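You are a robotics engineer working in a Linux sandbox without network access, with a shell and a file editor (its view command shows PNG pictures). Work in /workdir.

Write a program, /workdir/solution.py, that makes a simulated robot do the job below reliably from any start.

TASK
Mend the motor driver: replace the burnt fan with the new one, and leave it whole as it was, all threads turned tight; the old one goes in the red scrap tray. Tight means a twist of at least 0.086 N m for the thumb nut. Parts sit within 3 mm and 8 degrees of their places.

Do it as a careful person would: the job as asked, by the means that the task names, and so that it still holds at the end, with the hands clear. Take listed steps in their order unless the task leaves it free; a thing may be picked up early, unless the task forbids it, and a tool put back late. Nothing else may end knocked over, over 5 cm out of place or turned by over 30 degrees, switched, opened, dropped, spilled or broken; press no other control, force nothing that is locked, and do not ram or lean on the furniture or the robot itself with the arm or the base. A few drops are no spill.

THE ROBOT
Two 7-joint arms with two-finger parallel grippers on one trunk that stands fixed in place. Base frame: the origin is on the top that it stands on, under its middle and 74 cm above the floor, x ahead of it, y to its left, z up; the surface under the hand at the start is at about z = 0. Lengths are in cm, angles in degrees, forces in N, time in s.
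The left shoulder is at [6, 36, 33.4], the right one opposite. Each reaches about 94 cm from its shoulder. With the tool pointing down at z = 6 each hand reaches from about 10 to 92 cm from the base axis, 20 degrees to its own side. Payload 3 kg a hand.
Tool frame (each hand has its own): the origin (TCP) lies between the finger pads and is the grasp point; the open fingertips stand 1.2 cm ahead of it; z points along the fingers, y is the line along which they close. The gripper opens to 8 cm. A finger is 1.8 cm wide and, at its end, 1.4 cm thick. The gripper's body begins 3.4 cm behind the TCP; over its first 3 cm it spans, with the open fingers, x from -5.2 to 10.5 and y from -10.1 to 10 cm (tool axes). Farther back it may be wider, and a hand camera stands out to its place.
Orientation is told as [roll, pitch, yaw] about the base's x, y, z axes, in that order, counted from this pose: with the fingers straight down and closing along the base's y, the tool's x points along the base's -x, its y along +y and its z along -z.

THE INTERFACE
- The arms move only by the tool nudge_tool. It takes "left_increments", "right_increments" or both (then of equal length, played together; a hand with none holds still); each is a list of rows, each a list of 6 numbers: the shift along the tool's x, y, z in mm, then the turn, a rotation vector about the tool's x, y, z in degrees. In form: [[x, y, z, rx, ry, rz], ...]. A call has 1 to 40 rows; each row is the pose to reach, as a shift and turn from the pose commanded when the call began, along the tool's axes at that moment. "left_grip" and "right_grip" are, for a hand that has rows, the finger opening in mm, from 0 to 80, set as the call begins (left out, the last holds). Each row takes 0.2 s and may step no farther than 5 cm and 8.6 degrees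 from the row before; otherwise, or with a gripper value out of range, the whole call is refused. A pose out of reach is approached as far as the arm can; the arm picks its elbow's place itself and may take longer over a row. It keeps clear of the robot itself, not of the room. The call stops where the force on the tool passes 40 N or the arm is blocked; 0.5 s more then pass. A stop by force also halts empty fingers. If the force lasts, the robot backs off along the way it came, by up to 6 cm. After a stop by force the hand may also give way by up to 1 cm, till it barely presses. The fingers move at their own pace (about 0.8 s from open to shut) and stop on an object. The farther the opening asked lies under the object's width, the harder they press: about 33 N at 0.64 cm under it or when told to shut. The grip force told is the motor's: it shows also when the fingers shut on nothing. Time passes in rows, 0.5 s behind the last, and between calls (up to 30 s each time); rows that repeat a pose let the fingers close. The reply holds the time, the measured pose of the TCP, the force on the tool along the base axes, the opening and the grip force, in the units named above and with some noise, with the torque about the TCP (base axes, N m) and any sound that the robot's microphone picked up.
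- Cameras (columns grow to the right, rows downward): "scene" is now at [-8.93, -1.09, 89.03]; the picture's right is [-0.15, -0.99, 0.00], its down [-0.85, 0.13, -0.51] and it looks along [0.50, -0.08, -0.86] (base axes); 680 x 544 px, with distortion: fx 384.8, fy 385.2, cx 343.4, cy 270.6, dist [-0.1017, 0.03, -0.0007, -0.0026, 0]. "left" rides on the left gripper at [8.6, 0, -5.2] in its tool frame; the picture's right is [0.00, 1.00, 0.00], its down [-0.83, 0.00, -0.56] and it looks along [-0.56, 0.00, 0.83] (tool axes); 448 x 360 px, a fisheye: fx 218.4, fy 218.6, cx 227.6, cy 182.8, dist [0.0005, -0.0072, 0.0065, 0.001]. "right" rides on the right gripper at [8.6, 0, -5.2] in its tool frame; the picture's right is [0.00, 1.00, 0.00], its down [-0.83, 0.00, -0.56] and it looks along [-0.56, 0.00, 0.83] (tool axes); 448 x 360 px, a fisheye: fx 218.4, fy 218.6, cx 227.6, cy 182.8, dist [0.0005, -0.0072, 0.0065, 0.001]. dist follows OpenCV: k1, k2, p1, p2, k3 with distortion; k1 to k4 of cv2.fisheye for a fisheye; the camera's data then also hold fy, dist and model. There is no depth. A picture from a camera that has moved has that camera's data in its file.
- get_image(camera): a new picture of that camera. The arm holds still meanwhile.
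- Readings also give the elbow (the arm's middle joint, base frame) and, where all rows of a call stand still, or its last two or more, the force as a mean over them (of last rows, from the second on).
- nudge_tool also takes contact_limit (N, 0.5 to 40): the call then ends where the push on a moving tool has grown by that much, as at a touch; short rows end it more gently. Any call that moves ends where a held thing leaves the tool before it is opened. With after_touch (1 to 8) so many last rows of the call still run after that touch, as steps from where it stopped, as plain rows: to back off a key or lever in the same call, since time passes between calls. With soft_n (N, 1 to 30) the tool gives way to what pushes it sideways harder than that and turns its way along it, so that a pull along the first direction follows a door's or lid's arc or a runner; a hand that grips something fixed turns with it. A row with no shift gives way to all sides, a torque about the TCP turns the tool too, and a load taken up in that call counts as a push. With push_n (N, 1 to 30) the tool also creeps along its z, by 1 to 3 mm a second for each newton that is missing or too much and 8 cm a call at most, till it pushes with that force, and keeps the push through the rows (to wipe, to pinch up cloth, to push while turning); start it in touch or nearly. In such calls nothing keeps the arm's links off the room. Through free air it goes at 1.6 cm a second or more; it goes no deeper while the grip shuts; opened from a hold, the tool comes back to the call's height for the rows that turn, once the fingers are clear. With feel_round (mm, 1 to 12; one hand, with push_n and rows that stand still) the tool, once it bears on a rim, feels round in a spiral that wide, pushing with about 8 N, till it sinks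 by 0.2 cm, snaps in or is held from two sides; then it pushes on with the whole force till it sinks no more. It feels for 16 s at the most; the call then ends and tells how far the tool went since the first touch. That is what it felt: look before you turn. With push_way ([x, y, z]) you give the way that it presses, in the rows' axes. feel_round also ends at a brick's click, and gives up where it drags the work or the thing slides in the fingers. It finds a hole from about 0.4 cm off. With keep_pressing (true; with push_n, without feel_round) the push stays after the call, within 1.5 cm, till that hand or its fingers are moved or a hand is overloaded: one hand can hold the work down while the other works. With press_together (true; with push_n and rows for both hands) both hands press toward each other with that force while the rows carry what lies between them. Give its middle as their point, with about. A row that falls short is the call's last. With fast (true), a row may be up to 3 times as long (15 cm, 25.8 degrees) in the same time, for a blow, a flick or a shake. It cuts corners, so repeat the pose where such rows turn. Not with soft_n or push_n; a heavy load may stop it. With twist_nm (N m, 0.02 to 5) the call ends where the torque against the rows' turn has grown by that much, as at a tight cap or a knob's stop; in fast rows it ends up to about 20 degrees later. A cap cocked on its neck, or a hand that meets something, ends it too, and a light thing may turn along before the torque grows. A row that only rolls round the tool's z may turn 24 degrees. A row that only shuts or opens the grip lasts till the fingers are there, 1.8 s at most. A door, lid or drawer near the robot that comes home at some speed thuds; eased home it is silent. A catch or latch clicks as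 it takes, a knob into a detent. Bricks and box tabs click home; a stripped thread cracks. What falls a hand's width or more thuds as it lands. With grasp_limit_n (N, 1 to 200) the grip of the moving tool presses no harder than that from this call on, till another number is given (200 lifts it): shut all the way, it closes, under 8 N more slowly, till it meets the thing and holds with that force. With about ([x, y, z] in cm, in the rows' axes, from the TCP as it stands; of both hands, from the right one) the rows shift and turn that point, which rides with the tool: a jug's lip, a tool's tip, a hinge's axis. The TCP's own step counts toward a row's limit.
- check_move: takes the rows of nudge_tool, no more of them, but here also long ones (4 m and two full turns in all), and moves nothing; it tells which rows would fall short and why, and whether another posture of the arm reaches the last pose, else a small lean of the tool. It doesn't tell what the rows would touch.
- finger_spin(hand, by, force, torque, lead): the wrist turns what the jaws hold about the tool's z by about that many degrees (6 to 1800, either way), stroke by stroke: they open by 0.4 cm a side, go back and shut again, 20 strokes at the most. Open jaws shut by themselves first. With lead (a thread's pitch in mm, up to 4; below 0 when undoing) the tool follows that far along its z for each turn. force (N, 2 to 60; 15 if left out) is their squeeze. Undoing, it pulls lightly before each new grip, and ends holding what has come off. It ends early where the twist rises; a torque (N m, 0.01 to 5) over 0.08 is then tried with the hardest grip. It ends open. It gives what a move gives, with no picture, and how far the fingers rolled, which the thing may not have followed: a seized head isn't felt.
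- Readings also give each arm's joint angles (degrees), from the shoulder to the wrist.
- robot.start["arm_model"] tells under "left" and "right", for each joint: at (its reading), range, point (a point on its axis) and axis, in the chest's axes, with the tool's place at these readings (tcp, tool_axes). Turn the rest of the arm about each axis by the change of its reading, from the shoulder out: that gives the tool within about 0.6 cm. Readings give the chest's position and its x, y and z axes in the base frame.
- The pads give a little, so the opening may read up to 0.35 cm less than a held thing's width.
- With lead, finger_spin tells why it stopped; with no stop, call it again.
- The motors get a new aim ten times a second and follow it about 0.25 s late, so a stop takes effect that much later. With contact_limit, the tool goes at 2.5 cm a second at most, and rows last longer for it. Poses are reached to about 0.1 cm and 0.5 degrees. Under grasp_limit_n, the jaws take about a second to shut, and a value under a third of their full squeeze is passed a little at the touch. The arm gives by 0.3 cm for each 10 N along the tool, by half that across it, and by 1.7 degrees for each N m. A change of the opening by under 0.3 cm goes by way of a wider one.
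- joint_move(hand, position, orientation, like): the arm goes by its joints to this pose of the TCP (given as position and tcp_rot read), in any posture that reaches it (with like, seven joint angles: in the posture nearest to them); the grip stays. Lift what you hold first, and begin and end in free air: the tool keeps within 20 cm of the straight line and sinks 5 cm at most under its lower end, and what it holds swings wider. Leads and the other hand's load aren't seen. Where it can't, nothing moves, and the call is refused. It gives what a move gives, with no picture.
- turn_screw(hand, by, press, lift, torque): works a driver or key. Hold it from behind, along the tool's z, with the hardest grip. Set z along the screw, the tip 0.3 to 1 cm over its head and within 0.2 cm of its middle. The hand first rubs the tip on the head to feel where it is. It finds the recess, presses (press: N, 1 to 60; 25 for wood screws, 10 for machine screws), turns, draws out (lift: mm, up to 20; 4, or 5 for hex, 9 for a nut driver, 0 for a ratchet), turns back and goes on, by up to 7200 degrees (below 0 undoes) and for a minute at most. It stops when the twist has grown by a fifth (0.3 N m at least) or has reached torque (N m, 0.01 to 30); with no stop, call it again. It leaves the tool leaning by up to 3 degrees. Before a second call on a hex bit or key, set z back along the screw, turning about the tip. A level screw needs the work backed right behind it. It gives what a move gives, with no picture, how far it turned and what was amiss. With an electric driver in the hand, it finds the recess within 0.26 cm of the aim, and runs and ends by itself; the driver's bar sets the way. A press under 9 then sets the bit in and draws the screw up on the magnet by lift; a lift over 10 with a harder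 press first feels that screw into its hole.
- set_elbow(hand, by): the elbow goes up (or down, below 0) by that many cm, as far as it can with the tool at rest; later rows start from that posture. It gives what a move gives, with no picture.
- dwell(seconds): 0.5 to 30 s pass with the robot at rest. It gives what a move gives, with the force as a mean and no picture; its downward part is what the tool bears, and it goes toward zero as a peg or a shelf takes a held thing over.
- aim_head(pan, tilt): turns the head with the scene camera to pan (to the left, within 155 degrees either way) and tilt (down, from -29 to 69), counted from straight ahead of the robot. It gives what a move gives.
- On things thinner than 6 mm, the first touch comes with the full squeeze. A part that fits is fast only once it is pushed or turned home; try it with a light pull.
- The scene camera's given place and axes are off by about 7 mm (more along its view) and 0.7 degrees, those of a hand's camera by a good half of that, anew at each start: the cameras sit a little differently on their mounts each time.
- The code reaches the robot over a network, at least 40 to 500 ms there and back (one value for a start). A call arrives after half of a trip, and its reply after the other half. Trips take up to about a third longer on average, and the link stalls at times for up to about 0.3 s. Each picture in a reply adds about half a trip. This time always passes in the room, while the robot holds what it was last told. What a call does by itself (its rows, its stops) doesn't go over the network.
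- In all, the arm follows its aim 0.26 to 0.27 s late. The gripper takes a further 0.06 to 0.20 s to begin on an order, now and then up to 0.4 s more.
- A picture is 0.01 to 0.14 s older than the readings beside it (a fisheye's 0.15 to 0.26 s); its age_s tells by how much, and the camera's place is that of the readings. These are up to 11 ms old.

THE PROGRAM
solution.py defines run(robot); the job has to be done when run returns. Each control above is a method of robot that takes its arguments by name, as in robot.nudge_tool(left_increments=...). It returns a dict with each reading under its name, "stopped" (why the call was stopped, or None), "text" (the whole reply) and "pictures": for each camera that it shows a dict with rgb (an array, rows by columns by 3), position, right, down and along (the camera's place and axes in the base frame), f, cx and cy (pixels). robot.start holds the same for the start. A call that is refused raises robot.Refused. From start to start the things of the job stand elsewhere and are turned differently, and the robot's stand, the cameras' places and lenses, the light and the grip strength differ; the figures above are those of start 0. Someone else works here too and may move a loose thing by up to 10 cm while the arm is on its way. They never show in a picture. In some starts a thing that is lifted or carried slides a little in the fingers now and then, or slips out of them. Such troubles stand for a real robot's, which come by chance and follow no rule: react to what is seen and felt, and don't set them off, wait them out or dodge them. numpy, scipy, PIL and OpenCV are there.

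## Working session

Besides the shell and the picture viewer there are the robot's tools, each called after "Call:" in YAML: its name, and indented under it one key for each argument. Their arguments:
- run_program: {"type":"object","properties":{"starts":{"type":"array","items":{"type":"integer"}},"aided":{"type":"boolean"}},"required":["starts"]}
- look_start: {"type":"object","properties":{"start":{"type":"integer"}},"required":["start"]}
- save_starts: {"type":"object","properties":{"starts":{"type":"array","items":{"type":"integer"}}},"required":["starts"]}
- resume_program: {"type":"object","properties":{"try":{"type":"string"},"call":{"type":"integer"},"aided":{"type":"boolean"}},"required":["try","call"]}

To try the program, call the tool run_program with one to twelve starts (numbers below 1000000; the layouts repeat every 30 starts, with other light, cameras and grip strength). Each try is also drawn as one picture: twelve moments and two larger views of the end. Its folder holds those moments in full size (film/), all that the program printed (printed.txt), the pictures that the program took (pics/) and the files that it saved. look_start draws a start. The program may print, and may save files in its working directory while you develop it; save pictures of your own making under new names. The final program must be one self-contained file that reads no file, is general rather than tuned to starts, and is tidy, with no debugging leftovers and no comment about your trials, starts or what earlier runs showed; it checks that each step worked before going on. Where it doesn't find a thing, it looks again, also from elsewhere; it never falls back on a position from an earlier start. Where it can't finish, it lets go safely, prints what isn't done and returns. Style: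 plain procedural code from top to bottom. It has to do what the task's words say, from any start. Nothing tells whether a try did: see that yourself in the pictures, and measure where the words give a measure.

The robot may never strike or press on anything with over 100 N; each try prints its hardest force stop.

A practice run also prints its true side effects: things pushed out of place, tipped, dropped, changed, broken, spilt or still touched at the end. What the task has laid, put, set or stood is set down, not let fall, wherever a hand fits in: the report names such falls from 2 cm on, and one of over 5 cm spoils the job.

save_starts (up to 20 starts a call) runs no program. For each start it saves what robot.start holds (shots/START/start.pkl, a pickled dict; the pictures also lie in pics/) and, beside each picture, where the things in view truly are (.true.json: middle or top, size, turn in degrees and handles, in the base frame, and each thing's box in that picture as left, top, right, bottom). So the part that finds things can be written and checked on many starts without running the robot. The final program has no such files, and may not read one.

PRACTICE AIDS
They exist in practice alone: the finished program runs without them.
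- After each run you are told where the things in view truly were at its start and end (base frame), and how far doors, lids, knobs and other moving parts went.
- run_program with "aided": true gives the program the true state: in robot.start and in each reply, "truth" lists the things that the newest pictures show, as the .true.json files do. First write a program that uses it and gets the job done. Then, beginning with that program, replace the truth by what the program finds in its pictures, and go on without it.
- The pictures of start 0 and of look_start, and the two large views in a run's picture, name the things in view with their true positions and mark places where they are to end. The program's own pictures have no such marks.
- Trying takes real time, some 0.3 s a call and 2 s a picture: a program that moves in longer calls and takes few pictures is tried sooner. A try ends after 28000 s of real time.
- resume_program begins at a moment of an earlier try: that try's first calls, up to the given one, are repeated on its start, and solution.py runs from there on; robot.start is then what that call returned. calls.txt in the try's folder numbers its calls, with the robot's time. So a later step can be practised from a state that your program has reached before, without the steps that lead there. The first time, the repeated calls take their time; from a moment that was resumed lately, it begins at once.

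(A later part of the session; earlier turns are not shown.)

```bash
cd /workdir && wc -l src/*.py && cat src/1_head.py && cat src/2_vision.py
```

```text
  198 src/1_head.py
  174 src/2_vision.py
  264 src/3_room.py
  240 src/4_look.py
  422 src/5_job.py
 1298 total
"""Replace the burnt fan of the motor driver and leave the driver whole.

Lengths are in cm and angles in degrees. Poses are 4 x 4 matrices in the base frame.
A part's pose lies in the middle of its underside; a fan's plug points along its -x.
The driver's pose lies on the table, under the middle of its fan stack.
A hand's pose lies in the TCP, with z up along the wrist and the camera on its -x side.
"""
import heapq
import itertools

import cv2
import numpy as np
from numpy.linalg import inv, norm
from scipy.optimize import least_squares
from scipy.spatial.transform import Rotation


class Setback(Exception):
    """A step did not work out and has to be begun again."""


# ---------------------------------------------------------------- geometry

def frame(x=0.0, y=0.0, z=0.0, yaw=0.0, pitch=0.0, roll=0.0):
    pose = np.eye(4)
    pose[:3, :3] = Rotation.from_euler("ZYX", [yaw, pitch, roll], degrees=True).as_matrix()
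    pose[:3, 3] = x, y, z
    return pose


def apply(pose, points):
    return np.asarray(points, float) @ pose[:3, :3].T + pose[:3, 3]


def raised(pose, by):
    return frame(z=by) @ pose


def at_height(pose, z):
    return raised(pose, z - pose[2, 3])


def unshifted(pose):
    return frame(*-pose[:3, 3]) @ pose


def wrapped(angle):
    return (angle + 180) % 360 - 180


def yaw_of(pose):
    return np.degrees(np.arctan2(-pose[0, 1], pose[1, 1]))


def tilt_of(pose):
    return np.degrees(np.arccos(np.clip(pose[2, 2], -1, 1)))


def apart(a, b):
    """Level distance between two poses."""
    return norm(a[:2, 3] - b[:2, 3])


def turn_between(a, b):
    return np.degrees(Rotation.from_matrix(a[:3, :3].T @ b[:3, :3]).magnitude())


def lattice(*axes):
    return np.stack(np.meshgrid(*axes, indexing="ij"), -1).reshape(-1, len(axes)).astype(float)


def steps(half, step):
    count = int(round(half / step))
    return np.arange(-count, count + 1) * step


# ---------------------------------------------------------------- the things of the job

STUDS = {"near nut": (-2, 2), "far nut": (2, -2)}
FANS = ("burnt fan", "new fan")
SEAT = {"burnt fan": 5.0, "new fan": 5.0, "filter": 7.0, "guard": 7.9, "near nut": 8.8, "far nut": 8.8}
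HEIGHT = {"burnt fan": 2.0, "new fan": 2.0, "filter": 0.9, "guard": 0.9, "near nut": 1.4, "far nut": 1.4}
WIDTH = {name: 2.0 if name in STUDS else 5.0 for name in SEAT}
TRAYS = {"scrap tray": (6.25, 7.0, 3.0), "spares tray": (6.25, 6.25, 1.4)}   # half sizes and height
TRAY_FLOOR = 0.4
LID = 3.55
STUD_TIP = 9.6
PITCH = 0.07
SNUG, TIGHT = 0.12, 0.15   # twists in N m: where the quick turning of a nut ends, and what it must then bear

readings = {}     # the robot's latest readings
places = {}       # pose of each thing that stands or lies free
mounted = []      # parts that sit on the driver
tightened = []    # nuts that have been put back and have borne the twist
held = {}         # name, hand and pose in the hand of the part that is being carried
cameras = {}      # each hand camera's pose in its hand, and the correction of the scene camera's pose
calibrated = {}   # for each calibrated hand camera, its view of the lettering on the driver's lid


def seat(name):
    return places["driver"] @ frame(*STUDS.get(name, (0, 0)), SEAT[name])


# ---------------------------------------------------------------- what they look like
# A shape is a list of edge points: place (3), outward normal (3), the colour weights by which the
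# inside exceeds the outside (3), and the depth and inset of the wall below the edge (2).

LIGHT = np.array([1, 1, 1]) / 3
YELLOW = np.array([0.5, 0.5, -1])
BLUE = np.array([-1, 0, 1])
RED = np.array([1, -1, 0])


def edge_points(xy, normals, z, colour, wall=(0, 0)):
    n = len(xy)
    return np.c_[xy, np.zeros(n) + z, normals, np.zeros(n), np.tile(np.r_[colour, wall], (n, 1))]


def circle(x, y, z, radius, count, colour, wall=(0, 0)):
    angle = (np.arange(count) + 0.5) * 2 * np.pi / count
    out = np.c_[np.cos(angle), np.sin(angle)]
    return edge_points(out * radius + [x, y], out, z, colour, wall)


def rectangle(x, y, z, half_x, half_y, count, colour, wall=(0, 0)):
    along, one = np.linspace(-0.85, 0.85, count), np.ones(count)
    xy = np.r_[np.c_[one, along], np.c_[-one, along], np.c_[along, one], np.c_[along, -one]]
    normals = np.repeat([[1, 0], [-1, 0], [0, 1], [0, -1]], count, 0)
    return edge_points(xy * [half_x, half_y] + [x, y], normals, z, colour, wall)


def corner_holes(z, colour):
    return np.vstack([circle(x, y, z, 0.23, 12, colour) for x, y in lattice([-2, 2], [-2, 2])])


def fan_shape(label):
    return np.r_[rectangle(0, 0, 2, 2.5, 2.5, 12, -LIGHT / 0.35, (2, 0)), circle(0, 0, 2, 1.03, 36, label)]


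def fan_face():
    """The opening, the holes and the four struts of a fan."""
    along = np.array([-1.9, -1.7, -1.5, 1.5, 1.7, 1.9])
    struts = [edge_points(np.c_[along, 0 * along + 0.11 * side], np.tile([0, side], (6, 1)), 2, LIGHT / 0.15)
              for side in (-1, 1)]
    crossed = [strut[:, [1, 0, 2, 4, 3, 5, 6, 7, 8, 9, 10]] for strut in struts]
    return np.vstack([circle(0, 0, 2, 2.3, 28, -LIGHT / 0.15), corner_holes(2, -LIGHT / 0.15)] + struts + crossed)


def driver_shape():
    box = rectangle(-0.82, 2.515, 3.45, 4.96, 7.44, 24, BLUE / 0.2, (3.4, 0))
    box[box[:, 3] < 0, 9] = 2.0
    return box


def leaflet_shape():
    """The foot, the sides and the dark panel of the leaflet, whose pose lies in the middle of its foot."""
    across, up = np.linspace(-20, 20, 21), np.linspace(0.4, 9.5, 12)
    foot = edge_points(np.c_[0 * across + 0.1, across], np.tile([-1, 0], (21, 1)), 0, LIGHT / 0.25)
    sides = [edge_points(np.c_[up, 0 * up + 21 * side], np.tile([0, side], (12, 1)), 0, LIGHT / 0.25)
             for side in (-1, 1)]
    shape = np.vstack([foot, rectangle(3.4, -12.2, 0, 2.2, 6.9, 6, -LIGHT / 0.6)] + sides)
    shape[:, 2] = shape[:, 0] * 26.5 / 13.6
    return shape


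SHAPES = {
    "driver": driver_shape(),
    "leaflet": leaflet_shape(),
    "scrap tray": rectangle(0, 0, 2.9, 6.25, 7, 14, RED / 0.3, (2.75, 0.45)),
    "spares tray": rectangle(0, 0, 1.3, 6.22, 6.22, 14, BLUE / 0.35, (1.25, 0.5)),
    "new fan": fan_shape(LIGHT / 0.6),
    "burnt fan": fan_shape(-BLUE / 0.25),
    "filter": np.r_[circle(0, 0, 0.9, 2.13, 56, BLUE / 0.6 - LIGHT / 0.8),
                    rectangle(0, 0, 0.9, 2.49, 2.49, 10, LIGHT / 0.3)],
    "guard": rectangle(0, 0, 0.9, 2.495, 2.495, 14, YELLOW / 0.5, (0.86, 0)),
    **dict.fromkeys(STUDS, circle(0, 0, 1.4, 0.99, 40, YELLOW / 0.35, (0.9, 0))),
}
DETAILS = {   # what only a hand's camera resolves
    "filter": corner_holes(0.9, -LIGHT / 0.35),
    "guard": np.r_[corner_holes(0.9, -LIGHT / 0.3), circle(0, 0, 0.9, 2.235, 36, -LIGHT / 0.25)],
    **dict.fromkeys(FANS, fan_face()),
    **dict.fromkeys(STUDS, circle(0, 0, 1.4, 0.207, 12, -LIGHT / 0.2)),
}


def shape_in(pic, name):
    close = pic["model"] == "fisheye" and name in DETAILS
    return np.r_[SHAPES[name], DETAILS[name]] if close else SHAPES[name]


def stack_shape():
    """Guard and nuts as they sit on the whole driver."""
    guard = np.r_[SHAPES["guard"], DETAILS["guard"]]
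    guard = guard[guard[:, 0] * guard[:, 1] > 0]
    guard[:, 2] += SEAT["guard"]
    return np.vstack([guard] + [circle(x, y, 10.2, 0.207, 16, -LIGHT / 0.25) for x, y in STUDS.values()])


# ---------------------------------------------------------------- finding shapes in pictures

def given_place(pic):
    place = np.eye(4)
    place[:3, :3] = Rotation.from_matrix(np.c_[pic["right"], pic["down"], pic["along"]]).as_matrix()
    place[:3, 3] = pic["position"]
    return place


def prepared(pic, place):
    """The picture with the camera's pose, and with its colours relative to the table's grey."""
    rgb = pic["rgb"].astype(np.float32)
    high, low = rgb.max(2), rgb.min(2)
    image = rgb / np.median(rgb[(high > 45) & (low > 0.65 * high)], axis=0)
    if pic["model"] == "fisheye":
        rows, columns = np.indices(high.shape)
        image[np.hypot(columns - pic["cx"], rows - pic["cy"]) > 0.48 * high.shape[1]] = np.nan
    return dict(pic, image=image, place=place)


def pixels(pic, points):
    """Pixel positions of points that are given in the camera's frame."""
    x, y, z = np.moveaxis(points, -1, 0)
    k = pic["dist"]
    if pic["model"] == "fisheye":
        r = np.hypot(x, y) + 1e-9
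        a = np.arctan2(r, z)
        s = a * (1 + a**2 * (k[0] + a**2 * (k[1] + a**2 * (k[2] + a**2 * k[3])))) / r
        u, v = x * s, y * s
    else:
        a, b = x / np.maximum(z, 1.0), y / np.maximum(z, 1.0)
        r = a * a + b * b
        s = 1 + r * (k[0] + r * (k[1] + r * k[4]))
        u = a * s + 2 * k[2] * a * b + k[3] * (r + 2 * a * a)
        v = b * s + 2 * k[3] * a * b + k[2] * (r + 2 * b * b)
    return np.stack([pic["f"] * u + pic["cx"], pic["fy"] * v + pic["cy"]], -1)


def colours_at(pic, uv):
    return cv2.remap(pic["image"], uv.astype(np.float32), None, cv2.INTER_LINEAR, borderValue=(np.nan,) * 3)


def colours(pic, points, pose=np.eye(4)):
    """Colours at a two-dimensional array of points that are given in the frame of pose."""
    return colours_at(pic, pixels(pic, apply(inv(pic["place"]) @ pose, points)))


def outline(shape, eye):
    """The shape's points as they are seen from eye, which is given in the shape's frame."""
    normal, depth, inset, up = shape[:, 3:6], shape[:, 9:10], shape[:, 10:], np.array([0, 0, 1])
    wall_shows = ((eye[..., None, :] - shape[:, :3]) * (normal * depth - up * inset)).sum(-1, keepdims=True) > 0
    return shape[:, :3] - wall_shows * (up * depth + normal * inset)


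def scores(pic, shape, poses, gap):
    """How well the shape's edges show at each pose, up to 1."""
    turns, spots = poses[:, :3, :3], poses[:, None, :3, 3]
    points = outline(shape, ((pic["place"][:3, 3] - spots) @ turns)[:, 0])
    inner, outer = (colours(pic, (points + side * shape[:, 3:6]) @ turns.transpose(0, 2, 1) + spots)
                    for side in (-gap, gap))
    return np.nan_to_num(((inner - outer) * shape[:, 6:9]).sum(2)).clip(-0.5, 1).mean(1)


def pixel_size(pic, point):
    return norm(point - pic["place"][:3, 3]) / pic["f"]


def score(pic, shape, pose):
    return scores(pic, shape, pose[None], 1.6 * pixel_size(pic, pose[:3, 3]))[0]


def best_pose(pic, shape, spots, turns, gap):
    """The best of all poses that join one of the spots with one of the turns."""
    sparse = shape[np.linspace(0, len(shape) - 1, 23).astype(int)]
    kept = []
    for turn, start in itertools.product(turns, range(0, len(spots), 8000)):
        poses = np.tile(turn, (len(spots[start:start + 8000]), 1, 1))
        poses[:, :3, 3] += spots[start:start + 8000]
        kept.append(poses[np.argsort(-scores(pic, sparse, poses, gap))[:40]])
    kept = np.concatenate(kept)
    return kept[scores(pic, shape, kept, gap).argmax()]


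def edges_near(pic, shape, seen, reach):
    """Edges within reach pixels of the shape's points; seen is the shape's pose in the camera's frame."""
    points = outline(shape, inv(seen)[:3, 3])
    uv = pixels(pic, apply(seen, points))
    along = pixels(pic, apply(seen, points + 0.01 * np.cross([0, 0, 1], shape[:, 3:6]))) - uv
    out = np.c_[-along[:, 1], along[:, 0]] / norm(along, axis=1)[:, None]
    out *= np.sign(((pixels(pic, apply(seen, points + 0.01 * shape[:, 3:6])) - uv) * out).sum(1))[:, None]
    offsets = steps(reach + 1, 0.5)
    profile = (colours_at(pic, uv[:, None] + out[:, None] * offsets[:, None]) * shape[:, None, 6:9]).sum(2)
    fall = np.nan_to_num(profile[:, :-3] - profile[:, 3:])
    peak = (fall * (1 - 0.3 * np.abs(offsets[:-3] + 0.75) / reach)).argmax(1).clip(1, fall.shape[1] - 2)
    before, top, after = (fall[np.arange(len(shape)), peak + i] for i in (-1, 0, 1))
    bend = np.minimum(before - 2 * top + after, -1e-6)
    good = (top > 0.2) & (np.abs(before - after) < -2 * bend)
    uv = uv + out * (offsets[peak] + 0.75 + 0.25 * (before - after) / bend)[:, None]
    return points[good], uv[good], out[good], np.minimum(top[good] / 0.7, 1)


def solved(pics, edges, seen_at, x, spread, tolerance):
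    """Robust least squares for the parameters x, which are expected to lie within spread of zero."""
    def misses(x):
        return np.concatenate([((uv - pixels(pic, apply(seen_at(x, pic), points))) * out).sum(1)
                               for pic, (points, uv, out, _) in zip(pics, edges)])

    strength = np.concatenate([found[3] for found in edges])
    prior = np.diag(1 / np.maximum(spread, 1e-4) ** 2)
    for _ in range(4):
        miss = misses(x)
        slope = np.array([(misses(x + change) - miss) / 1e-3 for change in 1e-3 * np.eye(len(x))])
        weighted = slope * strength**2 / (1 + (miss / tolerance) ** 2)
        x = x - np.linalg.solve(weighted @ slope.T + prior, weighted @ miss + prior @ x)
    return x


FLAT = (1, 1, 0, 10, 0, 0)


def fitted(pic, shape, pose, spread=FLAT, reaches=(5, 3, 2, 1.5)):
    """Refine a pose by the shape's edges; spread is the freedom in x, y, z, yaw, pitch and roll."""
    def seen_at(x, pic):
        return inv(pic["place"]) @ pose @ frame(*x)

    x = np.zeros(6)
    for reach in reaches:
        x = solved([pic], [edges_near(pic, shape, seen_at(x, pic), reach)], seen_at, x, spread, reach / 3.5)
    return pose @ frame(*x)


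def found(pic, shape, spots, yaws, step):
    """Search for an upright shape; gives its pose and its score."""
    size = pixel_size(pic, spots.mean(0))
    pose = best_pose(pic, shape, spots, [frame(yaw=yaw) for yaw in yaws], max(step, 1.6 * size))
    pose = fitted(pic, shape, pose, reaches=(float(np.clip(round(1.5 * step / size), 2, 6)), 2, 1.5))
    return pose, score(pic, shape, pose)


def around(pose, half, step):
    return lattice(steps(half, step), steps(half, step), [0]) + pose[:3, 3]


def with_plug(pic, pose):
    """The fan's pose, turned in quarter turns so that its plug points along -x."""
    plug = lattice([-3.15, -2.95], [-0.4, 0, 0.4], [1.6])
    patches = np.array([plug, plug + [0, 1.7, 0], plug - [0, 1.7, 0]])
    options = [pose @ frame(yaw=yaw) for yaw in (0, 90, 180, 270)]
    lights = np.nan_to_num([(colours(pic, patches, option) @ LIGHT).mean(1) for option in options])
    return options[np.argmax(lights[:, 0] - lights[:, 1:].mean(1))]


def lid_print(pic, driver):
    """The lettering on the driver's lid, seen from straight above at 20 pixels per cm."""
    xs, ys = np.arange(-5.5, 3.9, 0.05), np.arange(3.3, 9.75, 0.05)
    red = np.nan_to_num(colours(pic, lattice(xs, ys, [LID]).reshape(len(xs), len(ys), 3), driver)[..., 0])
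    return red - cv2.GaussianBlur(red, (0, 0), 10)


def aligned_by_lid(pic, driver):
    """Refine the driver's pose by laying its lettering on the reference view; None if they don't match."""
    try:
        likeness, warp = cv2.findTransformECC(calibrated["left"], lid_print(pic, driver),
                                              np.eye(2, 3, dtype=np.float32), cv2.MOTION_EUCLIDEAN)
    except cv2.error:
        return None
    if likeness < 0.75:
        return None
    shift = frame(0.05 * warp[1, 2], 0.05 * warp[0, 2], 0, np.degrees(np.arctan2(warp[0, 1], warp[0, 0])))
    return driver @ frame(-5.5, 3.3) @ shift @ frame(5.5, -3.3)
```

```bash
cd /workdir && cat src/3_room.py
```

```text
# ---------------------------------------------------------------- room for the hands

def block(pose, low, high, rounding=0.0):
    low, high = np.array(low, float), np.array(high, float)
    return inv(pose @ frame(*(low + high) / 2)), (high - low) / 2, rounding


def blocks_of(name, pose):
    if name == "driver":
        return [block(pose, (-6.4, -5, 0), (4.2, 10, LID)), block(pose, (-3.5, -2.5, 0), (2.5, 2.5, 5))]
    if name == "leaflet":
        return [block(pose @ frame(pitch=27.2), (0, -21, 0), (0.5, 21, 29.8), 0.5),
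                block(pose, (11, -21, 0), (19.5, 21, 22), 0.5)]
    if name in TRAYS:
        x, y, z = TRAYS[name]
        return ([block(pose, (side * x - 0.25 * (1 + side), -y, 0), (side * x + 0.25 * (1 - side), y, z))
                 for side in (-1, 1)] +
                [block(pose, (-x, side * y - 0.25 * (1 + side), 0), (x, side * y + 0.25 * (1 - side), z))
                 for side in (-1, 1)])
    if name in STUDS:
        return [block(pose, (-0.3, -0.3, 0.7), (0.3, 0.3, 0.7), 0.7)]
    body = [block(pose, (-2.5, -2.5, 0), (2.5, 2.5, HEIGHT[name]))]
    return body + [block(pose, (-3.3, -0.8, 0), (-2.5, 0.8, 1.6))] * (name in FANS)


def obstacles(*left_out):
    """Blocks round the robot's pole and shoulders, the things on the table and the stack."""
    blocks = [block(frame(), (-5, -5, 0), (8, 5, 90))]
    for arm in readings["arm_model"].values():
        blocks.append(block(frame(*arm["point"][0]), (0, 0, 0), (0, 0, 34), 9.8))
    for name, pose in places.items():
        if name not in left_out:
            blocks += blocks_of(name, pose)
    if "driver" in places and "stack" not in left_out:
        blocks.append(block(places["driver"], (-2.5, -2.5, 0), (2.5, 2.5, 10.2 if mounted else STUD_TIP)))
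    return blocks


def distances(points, blocks):
    """Each point's distance from the nearest block; negative inside one."""
    nearest = np.full(points.shape[:-1], np.inf)
    for into, half, rounding in blocks:
        beyond = np.abs(apply(into, points)) - half
        nearest = np.minimum(nearest, norm(beyond.clip(0), axis=-1) + beyond.max(-1).clip(None, 0) - rounding)
    return nearest


def hand_points(opening):
    x, side, out, z = lattice([-0.9, 0, 0.9], [-1, 1], [0, 0.33, 0.66, 1], [-1.2, -0.6, 0, 0.8, 1.7, 2.6]).T
    fingers = np.c_[x, side * (opening / 2 + out * (1.4 + 0.24 * (z + 1.2))), z]
    body = lattice(steps(3.2, 1.6), steps(10.1, 1.2625), [3.4, 6.5, 10])
    camera = lattice([-10.5, -8.5, -6.5, -4.5, 5.2], [-2.2, 0, 2.2], [3.4, 6.5, 10])
    wrist = np.vstack([circle(0, 0, z, 5.3, 10, LIGHT)[:, :3] for z in (12, 16, 20, 24, 28)])
    return np.vstack([fingers, body, camera, wrist])


def part_points(name):
    if name in STUDS:
        return np.r_[circle(0, 0, 0, 0.5, 8, LIGHT), circle(0, 0, 0.5, 1, 8, LIGHT), circle(0, 0, 1.4, 1, 8, LIGHT)][:, :3]
    body = lattice(steps(2.5, 0.5), steps(2.5, 0.5), [0, HEIGHT[name]])
    return np.r_[body, lattice([-3.3], [-0.8, 0.8], [0, 1.6])] if name in FANS else body


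def floor_under(points):
    """Height of what lies under each point: the table, a tray's floor or the driver's lid."""
    floor = np.zeros(points.shape[:-1])
    for name, (x, y, _) in TRAYS.items():
        if name in places:
            floor[(np.abs(apply(inv(places[name]), points))[..., :2] < [x, y]).all(-1)] = TRAY_FLOOR
    on_driver = apply(inv(places["driver"] @ frame(-0.8, 2.5)), points)
    floor[(np.abs(on_driver)[..., :2] < [5, 7.5]).all(-1)] = LID
    return floor


# ---------------------------------------------------------------- moving the arms

HOVER = 13.0
PARKED = {"left": frame(10, 78, 48, 90), "right": frame(42, -26, 54)}


def other(hand):
    return "right" if hand == "left" else "left"


def arm_at(hand, angles):
    """The hand's pose at these joint angles, and points along the middle of the forearm."""
    arm = readings["arm_model"][hand]
    turns = Rotation.from_rotvec(np.array(arm["axis"]) * (angles - np.array(arm["at"]))[:, None], degrees=True)
    turn, spot, joints = np.eye(3), np.array(readings["chest position"]), []
    for joint, point in zip(turns.as_matrix(), np.array(arm["point"])):
        joints.append(spot + turn @ point)
        turn, spot = turn @ joint, joints[-1] - turn @ joint @ point
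    pose = np.eye(4)
    pose[:3, :3], pose[:3, 3] = turn @ np.array(arm["tool_axes"]).T * [-1, 1, -1], spot + turn @ arm["tcp"]
    return pose, joints[5] + np.outer([0, 0.15, 0.3, 0.5], joints[3] - joints[5])


def forearm_room(forearms):
    """The room between the leaflet and each forearm's skin."""
    blocks = blocks_of("leaflet", places["leaflet"]) if "leaflet" in places else []
    return distances(forearms, blocks).min(-1) - 7.5


def posture(hand, pose):
    """Joint angles that reach the pose with the elbow upright; None where there are none."""
    arm = readings["arm_model"][hand]
    low, high = np.delete(arm["range"], 2, 0).T + [[5], [-5]]
    x, y = pose[:2, 3] - arm["point"][0][:2]
    bearing, side = np.degrees(np.arctan2(y, x)), arm["axis"][0][2]
    guess = [side * bearing, 10, 120, 0, 50, wrapped(side * (bearing - yaw_of(pose)) + 45) - 45]

    def miss(angles):
        error = inv(pose) @ arm_at(hand, np.insert(angles, 2, 0))[0]
        return np.r_[error[:3, 3], Rotation.from_matrix(error[:3, :3]).as_rotvec(degrees=True)]

    best = least_squares(miss, np.clip(guess, low + 0.1, high - 0.1), bounds=(low, high),
                         max_nfev=25, xtol=1e-4, ftol=1e-3)
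    angles = np.insert(best.x, 2, 0)
    return angles if norm(best.fun) < 0.1 and forearm_room(arm_at(hand, angles)[1]) > 1.5 else None


def noted(reply):
    readings.update(reply)
    return reply


def hand_pose(hand):
    return frame(*readings[hand + "_position"], *readings[hand + "_tcp_rot"][::-1])


def gap(hand):
    return readings[hand + "_finger_gap"]


def nudge(robot, hand, rows, **options):
    return noted(robot.nudge_tool(**{hand + "_increments": np.array(rows, float).tolist()}, **options))


def set_grip(robot, hand, opening):
    nudge(robot, hand, np.zeros((2, 6)), **{hand + "_grip": 10.0 * opening})


def rows_to(hand, goal, step):
    change = inv(hand_pose(hand)) @ goal
    shift, turn = change[:3, 3] * [-1, 1, -1], Rotation.from_matrix(change[:3, :3]).as_rotvec(degrees=True) * [-1, 1, -1]
    count = int(np.clip(np.ceil(max(norm(shift) / step, norm(turn) / 6)), 1, 40))
    return np.outer(np.arange(1, count + 1) / count, np.r_[10 * shift, turn])


def glide(robot, hand, goal, step=0.5, touch=6.0):
    """Move a short way in a straight line; tells whether the hand got there without a touch."""
    return not nudge(robot, hand, rows_to(hand, goal, step), contact_limit=touch)["stopped"]


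def rise(robot, hand, z):
    if z > hand_pose(hand)[2, 3] + 0.2:
        nudge(robot, hand, rows_to(hand, at_height(hand_pose(hand), z), 2.0))


def swing(robot, hand, goal, angles):
    """Go to goal by the joints; tells whether the robot took the order."""
    orientation = Rotation.from_matrix(goal[:3, :3]).as_euler("xyz", degrees=True)
    try:
        noted(robot.joint_move(hand=hand, position=goal[:3, 3].tolist(), orientation=orientation.tolist(),
                               like=[float(angle) for angle in angles]))
    except robot.Refused:
        return False
    check_hold()
    if norm(hand_pose(hand)[:3, 3] - goal[:3, 3]) > 1:
        raise Setback(f"the {hand} arm was stopped on its way")
    return True


def check_hold():
    if held and gap(held["hand"]) < held["width"] - 0.5:
        name = held["name"]
        held.clear()
        raise Setback(f"the {name} has slipped out of the fingers")


def sweeps_clear(hand, begin, end):
    """Whether hand, load and forearm keep off everything while the joints turn from begin to end."""
    points = hand_points(gap(hand))
    if held and held["hand"] == hand:
        points = np.r_[points, apply(held["pose"], part_points(held["name"]))]
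    blocks = obstacles() + [block(hand_pose(other(hand)), (-10, -9, 0), (5, 9, 32), 3)]
    count = 3 + int(np.abs(end - begin).max() / 3)
    poses, forearms = zip(*(arm_at(hand, angles) for angles in np.linspace(begin, end, count)))
    swept = np.array([apply(passed, points) for passed in poses])
    room = np.minimum(np.minimum(distances(swept, blocks), swept[..., 2]).min(1), forearm_room(np.array(forearms)))
    return room[-1] > 0 and room.min() > min(1.5, room[0] - 0.2, room[-1] - 0.2)


def waypoints(hand, goal):
    """Pairs of pose and posture: the goal, poses above both ends, and poses over the middle of the table."""
    ends = (goal, hand_pose(hand))
    poses = [goal] + [at_height(end, z) for end in ends for z in (15, 19, 25, 34) if z > end[2, 3] + 1]
    poses += [frame(x, y, z, yaw_of(end)) for x, y, z in lattice([24, 34], [-16, 0, 16], [16, 34]) for end in ends]
    for pose in poses:
        angles = posture(hand, pose)
        if angles is not None:
            yield pose, angles


def route(hand, goal, refused):
    """The quickest clear way to goal as pairs of pose and posture, without the refused legs; None if there is none."""
    begin, end = np.array(readings[hand + "_joint angles"]), posture(hand, goal)

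    def is_open(a, b):
        return not any(np.allclose([a, b], leg, atol=1.5) for leg in refused) and sweeps_clear(hand, a, b)

    def effort(a, b):
        return 30 + norm(a - b)

    if end is None:
        return None
    if is_open(begin, end):
        return [(goal, end)]
    stops = [*waypoints(hand, goal), (None, begin)]
    queue, reached = [(0, 0, [-1])], set()
    while queue:
        _, spent, way = heapq.heappop(queue)
        here = stops[way[-1]][1]
        if way[-1] in reached or (len(way) > 1 and not is_open(stops[way[-2]][1], here)):
            continue
        if way[-1] == 0:
            return [stops[index] for index in way[1:]]
        reached.add(way[-1])
        for index, (_, angles) in enumerate(stops[:-1]):
            total = spent + effort(here, angles)
            heapq.heappush(queue, (total + effort(angles, end) * (index > 0), total, way + [index]))
    return None


def travel(robot, hand, goal):
    """Bring the hand to goal by the joints, along a way that is clear."""
    refused = []
    for _ in range(8):
        way = route(hand, goal, refused)
        if way is None:
            break
        for pose, angles in way:
            if not swing(robot, hand, pose, angles):
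                refused.append([readings[hand + "_joint angles"], angles])
                break
        else:
            return
    raise Setback(f"the {hand} hand has no clear way")


def settle(robot, hand, goal):
    """Repeat a short move until the hand stands over goal to within a third of a millimetre."""
    for attempt in range(8):
        swing(robot, hand, raised(goal, 0.15 * (attempt % 2)), readings[hand + "_joint angles"])
        if apart(hand_pose(hand), goal) < 0.03 + 0.003 * attempt:
            return


def park(robot, hand):
    if norm(hand_pose(hand)[:3, 3] - PARKED[hand][:3, 3]) > 2:
        rise(robot, hand, HOVER)
        travel(robot, hand, PARKED[hand])
```

```bash
cd /workdir && cat src/4_look.py
```

```text
# ---------------------------------------------------------------- looking for things

OVERVIEW = frame(4.6, 3, HOVER)
TABLE = (np.array([2, -50]), np.array([62, 52]))


def picture(robot, camera):
    noted(robot.dwell(seconds=0.5))
    pic = robot.get_image(camera=camera)["pictures"][camera]
    return prepared(pic, (given_place(pic) if camera == "scene" else hand_pose(camera)) @ cameras[camera])


def table_spots(step):
    return lattice(*(np.arange(low, high, step) for low, high in zip(*TABLE)), [0])


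def has_colours(pic, name, pose):
    """Whether the middle and the rim of the top face have the colours of this part."""
    top = HEIGHT[name]
    middle = circle(0, 0, top, 0.6 if name in STUDS else 0.8, 16, LIGHT)[:, :3]
    rim = np.tile(np.r_[lattice([-2.3, 2.3], [-1.45, 1.45], [top]), lattice([-1.45, 1.45], [-2.3, 2.3], [top])], (2, 1))
    middle, rim = np.median(np.nan_to_num(colours(pic, np.array([middle, rim]), pose)), axis=1)
    if name == "new fan":
        return middle[2] > 0.75 and rim @ LIGHT < 0.7 * (middle @ LIGHT)
    if name == "burnt fan":
        return middle @ YELLOW > 0.1 and middle[2] < 0.75 and rim @ YELLOW < 0.3
    if name == "filter":
        return rim[2] > 0.7 and middle[0] < 0.8 * rim[0]
    return (rim if name == "guard" else middle) @ YELLOW > 0.3


def in_sight(pic, name, spots):
    """The spots, set on what lies under them, where the part would have room and would show."""
    spots = np.c_[spots[:, :2], floor_under(spots)]
    blocks = obstacles(name, *TRAYS)
    tops = spots + [0, 0, HEIGHT[name]]
    eye = pic["place"][:3, 3]
    rays = (eye - tops) / norm(eye - tops, axis=1)[:, None]
    middle = np.array([pic["cx"], pic["cy"]])
    good = (rays @ pic["place"][:3, 2] < -0.5) & (distances(tops, blocks) > 0.6)
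    good &= (np.abs(pixels(pic, apply(inv(pic["place"]), tops)) - middle) < 0.95 * middle).all(1)
    for reach in (1.5, 3, 5, 7, 9, 12, 15, 18, 22, 26):
        good[good] = (distances(tops[good] + reach * rays[good], blocks) > 0) | (norm(eye - tops[good], axis=1) < reach)
    return spots[good]


def spotted(pic, name, spots, step):
    """The pose of a part that stands upright at one of the spots, or None."""
    spots = in_sight(pic, name, spots)
    if len(spots) == 0:
        return None
    pose, value = found(pic, shape_in(pic, name), spots, [0] if name in STUDS else range(-45, 45, 10), step)
    if value < 0.5 or not has_colours(pic, name, pose):
        return None
    if name in FANS:
        return with_plug(pic, pose)
    return like(pose, places.get(name, places["driver"]))


def like(pose, model):
    """The square part's pose, turned in quarter turns to lie most like model."""
    return min((pose @ frame(yaw=yaw) for yaw in (0, 90, 180, 270)), key=lambda option: turn_between(option, model))


def recognised(pic, name):
    """Bring a part's place up to date from a close picture; tells whether it was seen."""
    for half, step in ((1.5, 0.15), (13, 0.25)):
        pose = spotted(pic, name, around(places[name], half, step), step)
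        if pose is not None:
            places[name] = pose
            return True
    return False


def tray_seen(pic, name):
    """Bring a tray's place up to date from a close picture; tells whether it was seen."""
    pose, value = found(pic, SHAPES[name], around(places[name], 1, 0.25), yaw_of(places[name]) + steps(3, 3), 0.25)
    if value > 0.3:
        places[name] = pose
    return value > 0.3


def survey(pic, names):
    """Find the large things in a picture of the scene camera; gives those that don't show."""
    guard = rectangle(0, 0, 8.8, 2.5, 2.5, 12, YELLOW / 0.4, (0.9, 0))
    searches = {"driver": (range(-24, 25, 8), 0.6), "leaflet": (range(-40, 41, 5), 1.0),
                "scrap tray": (range(-90, 90, 10), 1.0), "spares tray": (range(-45, 45, 10), 1.0)}
    missing = []
    for name in names:
        yaws, step = searches[name]
        shape = np.r_[SHAPES[name], guard] if name == "driver" else SHAPES[name]
        spots = table_spots(step)
        if name == "spares tray":
            spots = spots[distances(spots, obstacles(name, *SEAT)) > 4]
        pose, value = found(pic, shape, spots, yaws, step)
        if value > 0.45:
            places[name] = pose
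        else:
            missing.append(name)
    return missing


def scene_pictures(robot):
    """Pictures of the scene camera from several sides, with the arms out of the way."""
    pan, tilt = readings["head pan, tilt"]
    park(robot, "right")
    park(robot, "left")
    yield picture(robot, "scene")
    for turn in (-25, 25, 0):
        noted(robot.aim_head(pan=pan + turn, tilt=tilt))
        yield picture(robot, "scene")


def survey_again(robot, names):
    for pic in scene_pictures(robot):
        names = survey(pic, names)
        if not names:
            return
    raise Setback("the " + " and the ".join(names) + " can't be found")


def lookouts(robot):
    """Pictures that cover the table: from the head, and then from the left hand."""
    yield from scene_pictures(robot)
    for x, y, yaw in ((42, 24, 0), (40, 0, 0), (32, -24, 0), (28, -22, -150), (28, 0, -180), (36, 26, -180)):
        try:
            travel(robot, "left", frame(x, y, 30, yaw))
        except Setback:
            continue
        yield picture(robot, "left")


def search(robot, name):
    """Look all over the table for a part that is not where it was expected."""
    for pic in lookouts(robot):
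        pose = spotted(pic, name, table_spots(0.35), 0.35)
        if pose is not None:
            places[name] = pose
            return
    raise Setback(f"the {name} can't be found")


def calibrate(robot, hand):
    """Look at the driver from several sides, and fit both its place and the camera's true seat."""
    side = -1 if hand == "left" else 1
    shape = stack_shape() if len(mounted) == 5 else SHAPES["driver"]
    start, pics, edges = places["driver"], [], []
    park(robot, other(hand))
    for yaw, ahead, z in ((0, 4.6, 19), (0, 0, 13), (90, 2, 13), (180, 0, 13), (180, 4.6, 14), (0, 4.6, 14)):
        try:
            travel(robot, hand, start @ frame(yaw=side * yaw) @ frame(ahead, 0, z))
        except Setback:
            continue
        pic = picture(robot, hand)
        if not pics:
            start = found(pic, SHAPES["driver"], around(start, 11, 0.3), yaw_of(start) + steps(6, 3), 0.3)[0]
        spots = lattice(steps(2, 0.1), steps(2, 0.1), steps(1.4, 0.2)) + start[:3, 3]
        pose = fitted(pic, shape, found(pic, shape, spots, [yaw_of(start)], 0.1)[0], (0.5, 0.5, 0.5, 2, 1, 1), (3, 2))
        if score(pic, shape, pose) > 0.55:
            pics.append(pic)
            edges.append(edges_near(pic, shape, inv(pic["place"]) @ pose, 1.5))
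    if len(pics) < 3:
        raise Setback(f"the {hand} camera doesn't see the driver")

    def seen_at(x, pic):
        return inv(pic["place"] @ frame(*x[3:])) @ start @ frame(x[0], x[1], 0, x[2])

    spread = np.array([1, 1, 2, 0.4, 0.4, 0.7, 0.5, 0.5, 0.5])
    x = solved(pics, edges, seen_at, solved(pics, edges, seen_at, np.zeros(9), spread, 5), spread, 0.5)
    x = solved(pics, [edges_near(pic, shape, seen_at(x, pic), 1.5) for pic in pics], seen_at, x, spread, 0.4)
    cameras[hand] = cameras[hand] @ frame(*x[3:])
    driver = start @ frame(x[0], x[1], 0, x[2])
    travel(robot, hand, driver @ OVERVIEW)
    calibrated[hand] = lid_print(picture(robot, hand), driver)
    return driver


def measure_driver(robot):
    """Bring the driver's place up to date; gives the picture that shows its lid and its stack."""
    park(robot, "right")
    for _ in range(4):
        before = places["driver"]
        travel(robot, "left", before @ OVERVIEW)
        pic = picture(robot, "left")
        pose = aligned_by_lid(pic, before)
        if pose is None:
            pose, value = found(pic, SHAPES["driver"], around(before, 11, 0.3), yaw_of(before) + steps(30, 3), 0.3)
            if value > 0.4:
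                places["driver"] = pose
            else:
                survey_again(robot, ["driver"])
            continue
        places["driver"] = pose
        if apart(pose, before) < 0.4:
            return pic
    raise Setback("the driver's place can't be measured")


def is_seated(pic, name):
    """Whether the picture shows this part as the top of the stack, lying flat on its seat."""
    shape = shape_in(pic, name)
    pose = fitted(pic, shape, seat(name), (0.2, 0.2, 0.3, 3, 3, 3), (3, 2, 1.5))
    off = inv(seat(name)) @ pose
    return (score(pic, shape, pose) > 0.4 and has_colours(pic, name, pose)
            and norm(off[:3, 3]) < 0.28 and turn_between(off, frame()) < 4)


def is_bare(pic, pose):
    """Whether nothing lies on the table where the held part and the fingers beside it are to come down."""
    name, image = held["name"], pic["image"].copy()
    load = apply(inv(pic["place"]) @ hand_pose(held["hand"]) @ held["pose"], part_points(name) * 1.1)
    cv2.fillConvexPoly(image, cv2.convexHull(pixels(pic, load).astype(np.int32)), (np.nan,) * 3)
    xs, ys = steps(WIDTH[name] / 2 + 0.5, 0.25), steps(WIDTH[name] / 2 + 2, 0.25)
    patch = colours(dict(pic, image=image), lattice(xs, ys, [0]).reshape(len(xs), len(ys), 3),
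                    pose @ frame(yaw=-yaw_of(held["pose"])))
    jumps = np.abs(patch[2:, 2:] - patch[:-2, 2:]).max(2) + np.abs(patch[2:, 2:] - patch[2:, :-2]).max(2)
    return (jumps > 0.3).mean() < 0.04 and not abs(np.nanmedian(patch @ BLUE)) > 0.25


def set_up(robot):
    """Find the things of the job and calibrate the left hand's camera on the driver."""
    pictures = robot.start["pictures"]
    cameras.update({hand: inv(hand_pose(hand)) @ given_place(pictures[hand]) for hand in PARKED}, scene=frame())
    first = prepared(pictures["scene"], given_place(pictures["scene"]))
    missing = survey(first, ["driver", "leaflet", "scrap tray", "spares tray"])
    for hand in PARKED:
        rise(robot, hand, 38)
    if set(missing) - {"spares tray"}:
        survey_again(robot, set(missing) - {"spares tray"})
    fan = spotted(first, "new fan", table_spots(0.4), 0.4)
    if fan is not None:
        places["new fan"] = fan
    driver = calibrate(robot, "left")
    error = frame(*(driver[:3, 3] - places["driver"][:3, 3]))
    if apart(error, frame()) < 4:
        cameras["scene"] = inv(first["place"]) @ error @ first["place"]
        places.update({name: error @ pose for name, pose in places.items()})
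    places["driver"] = driver
```

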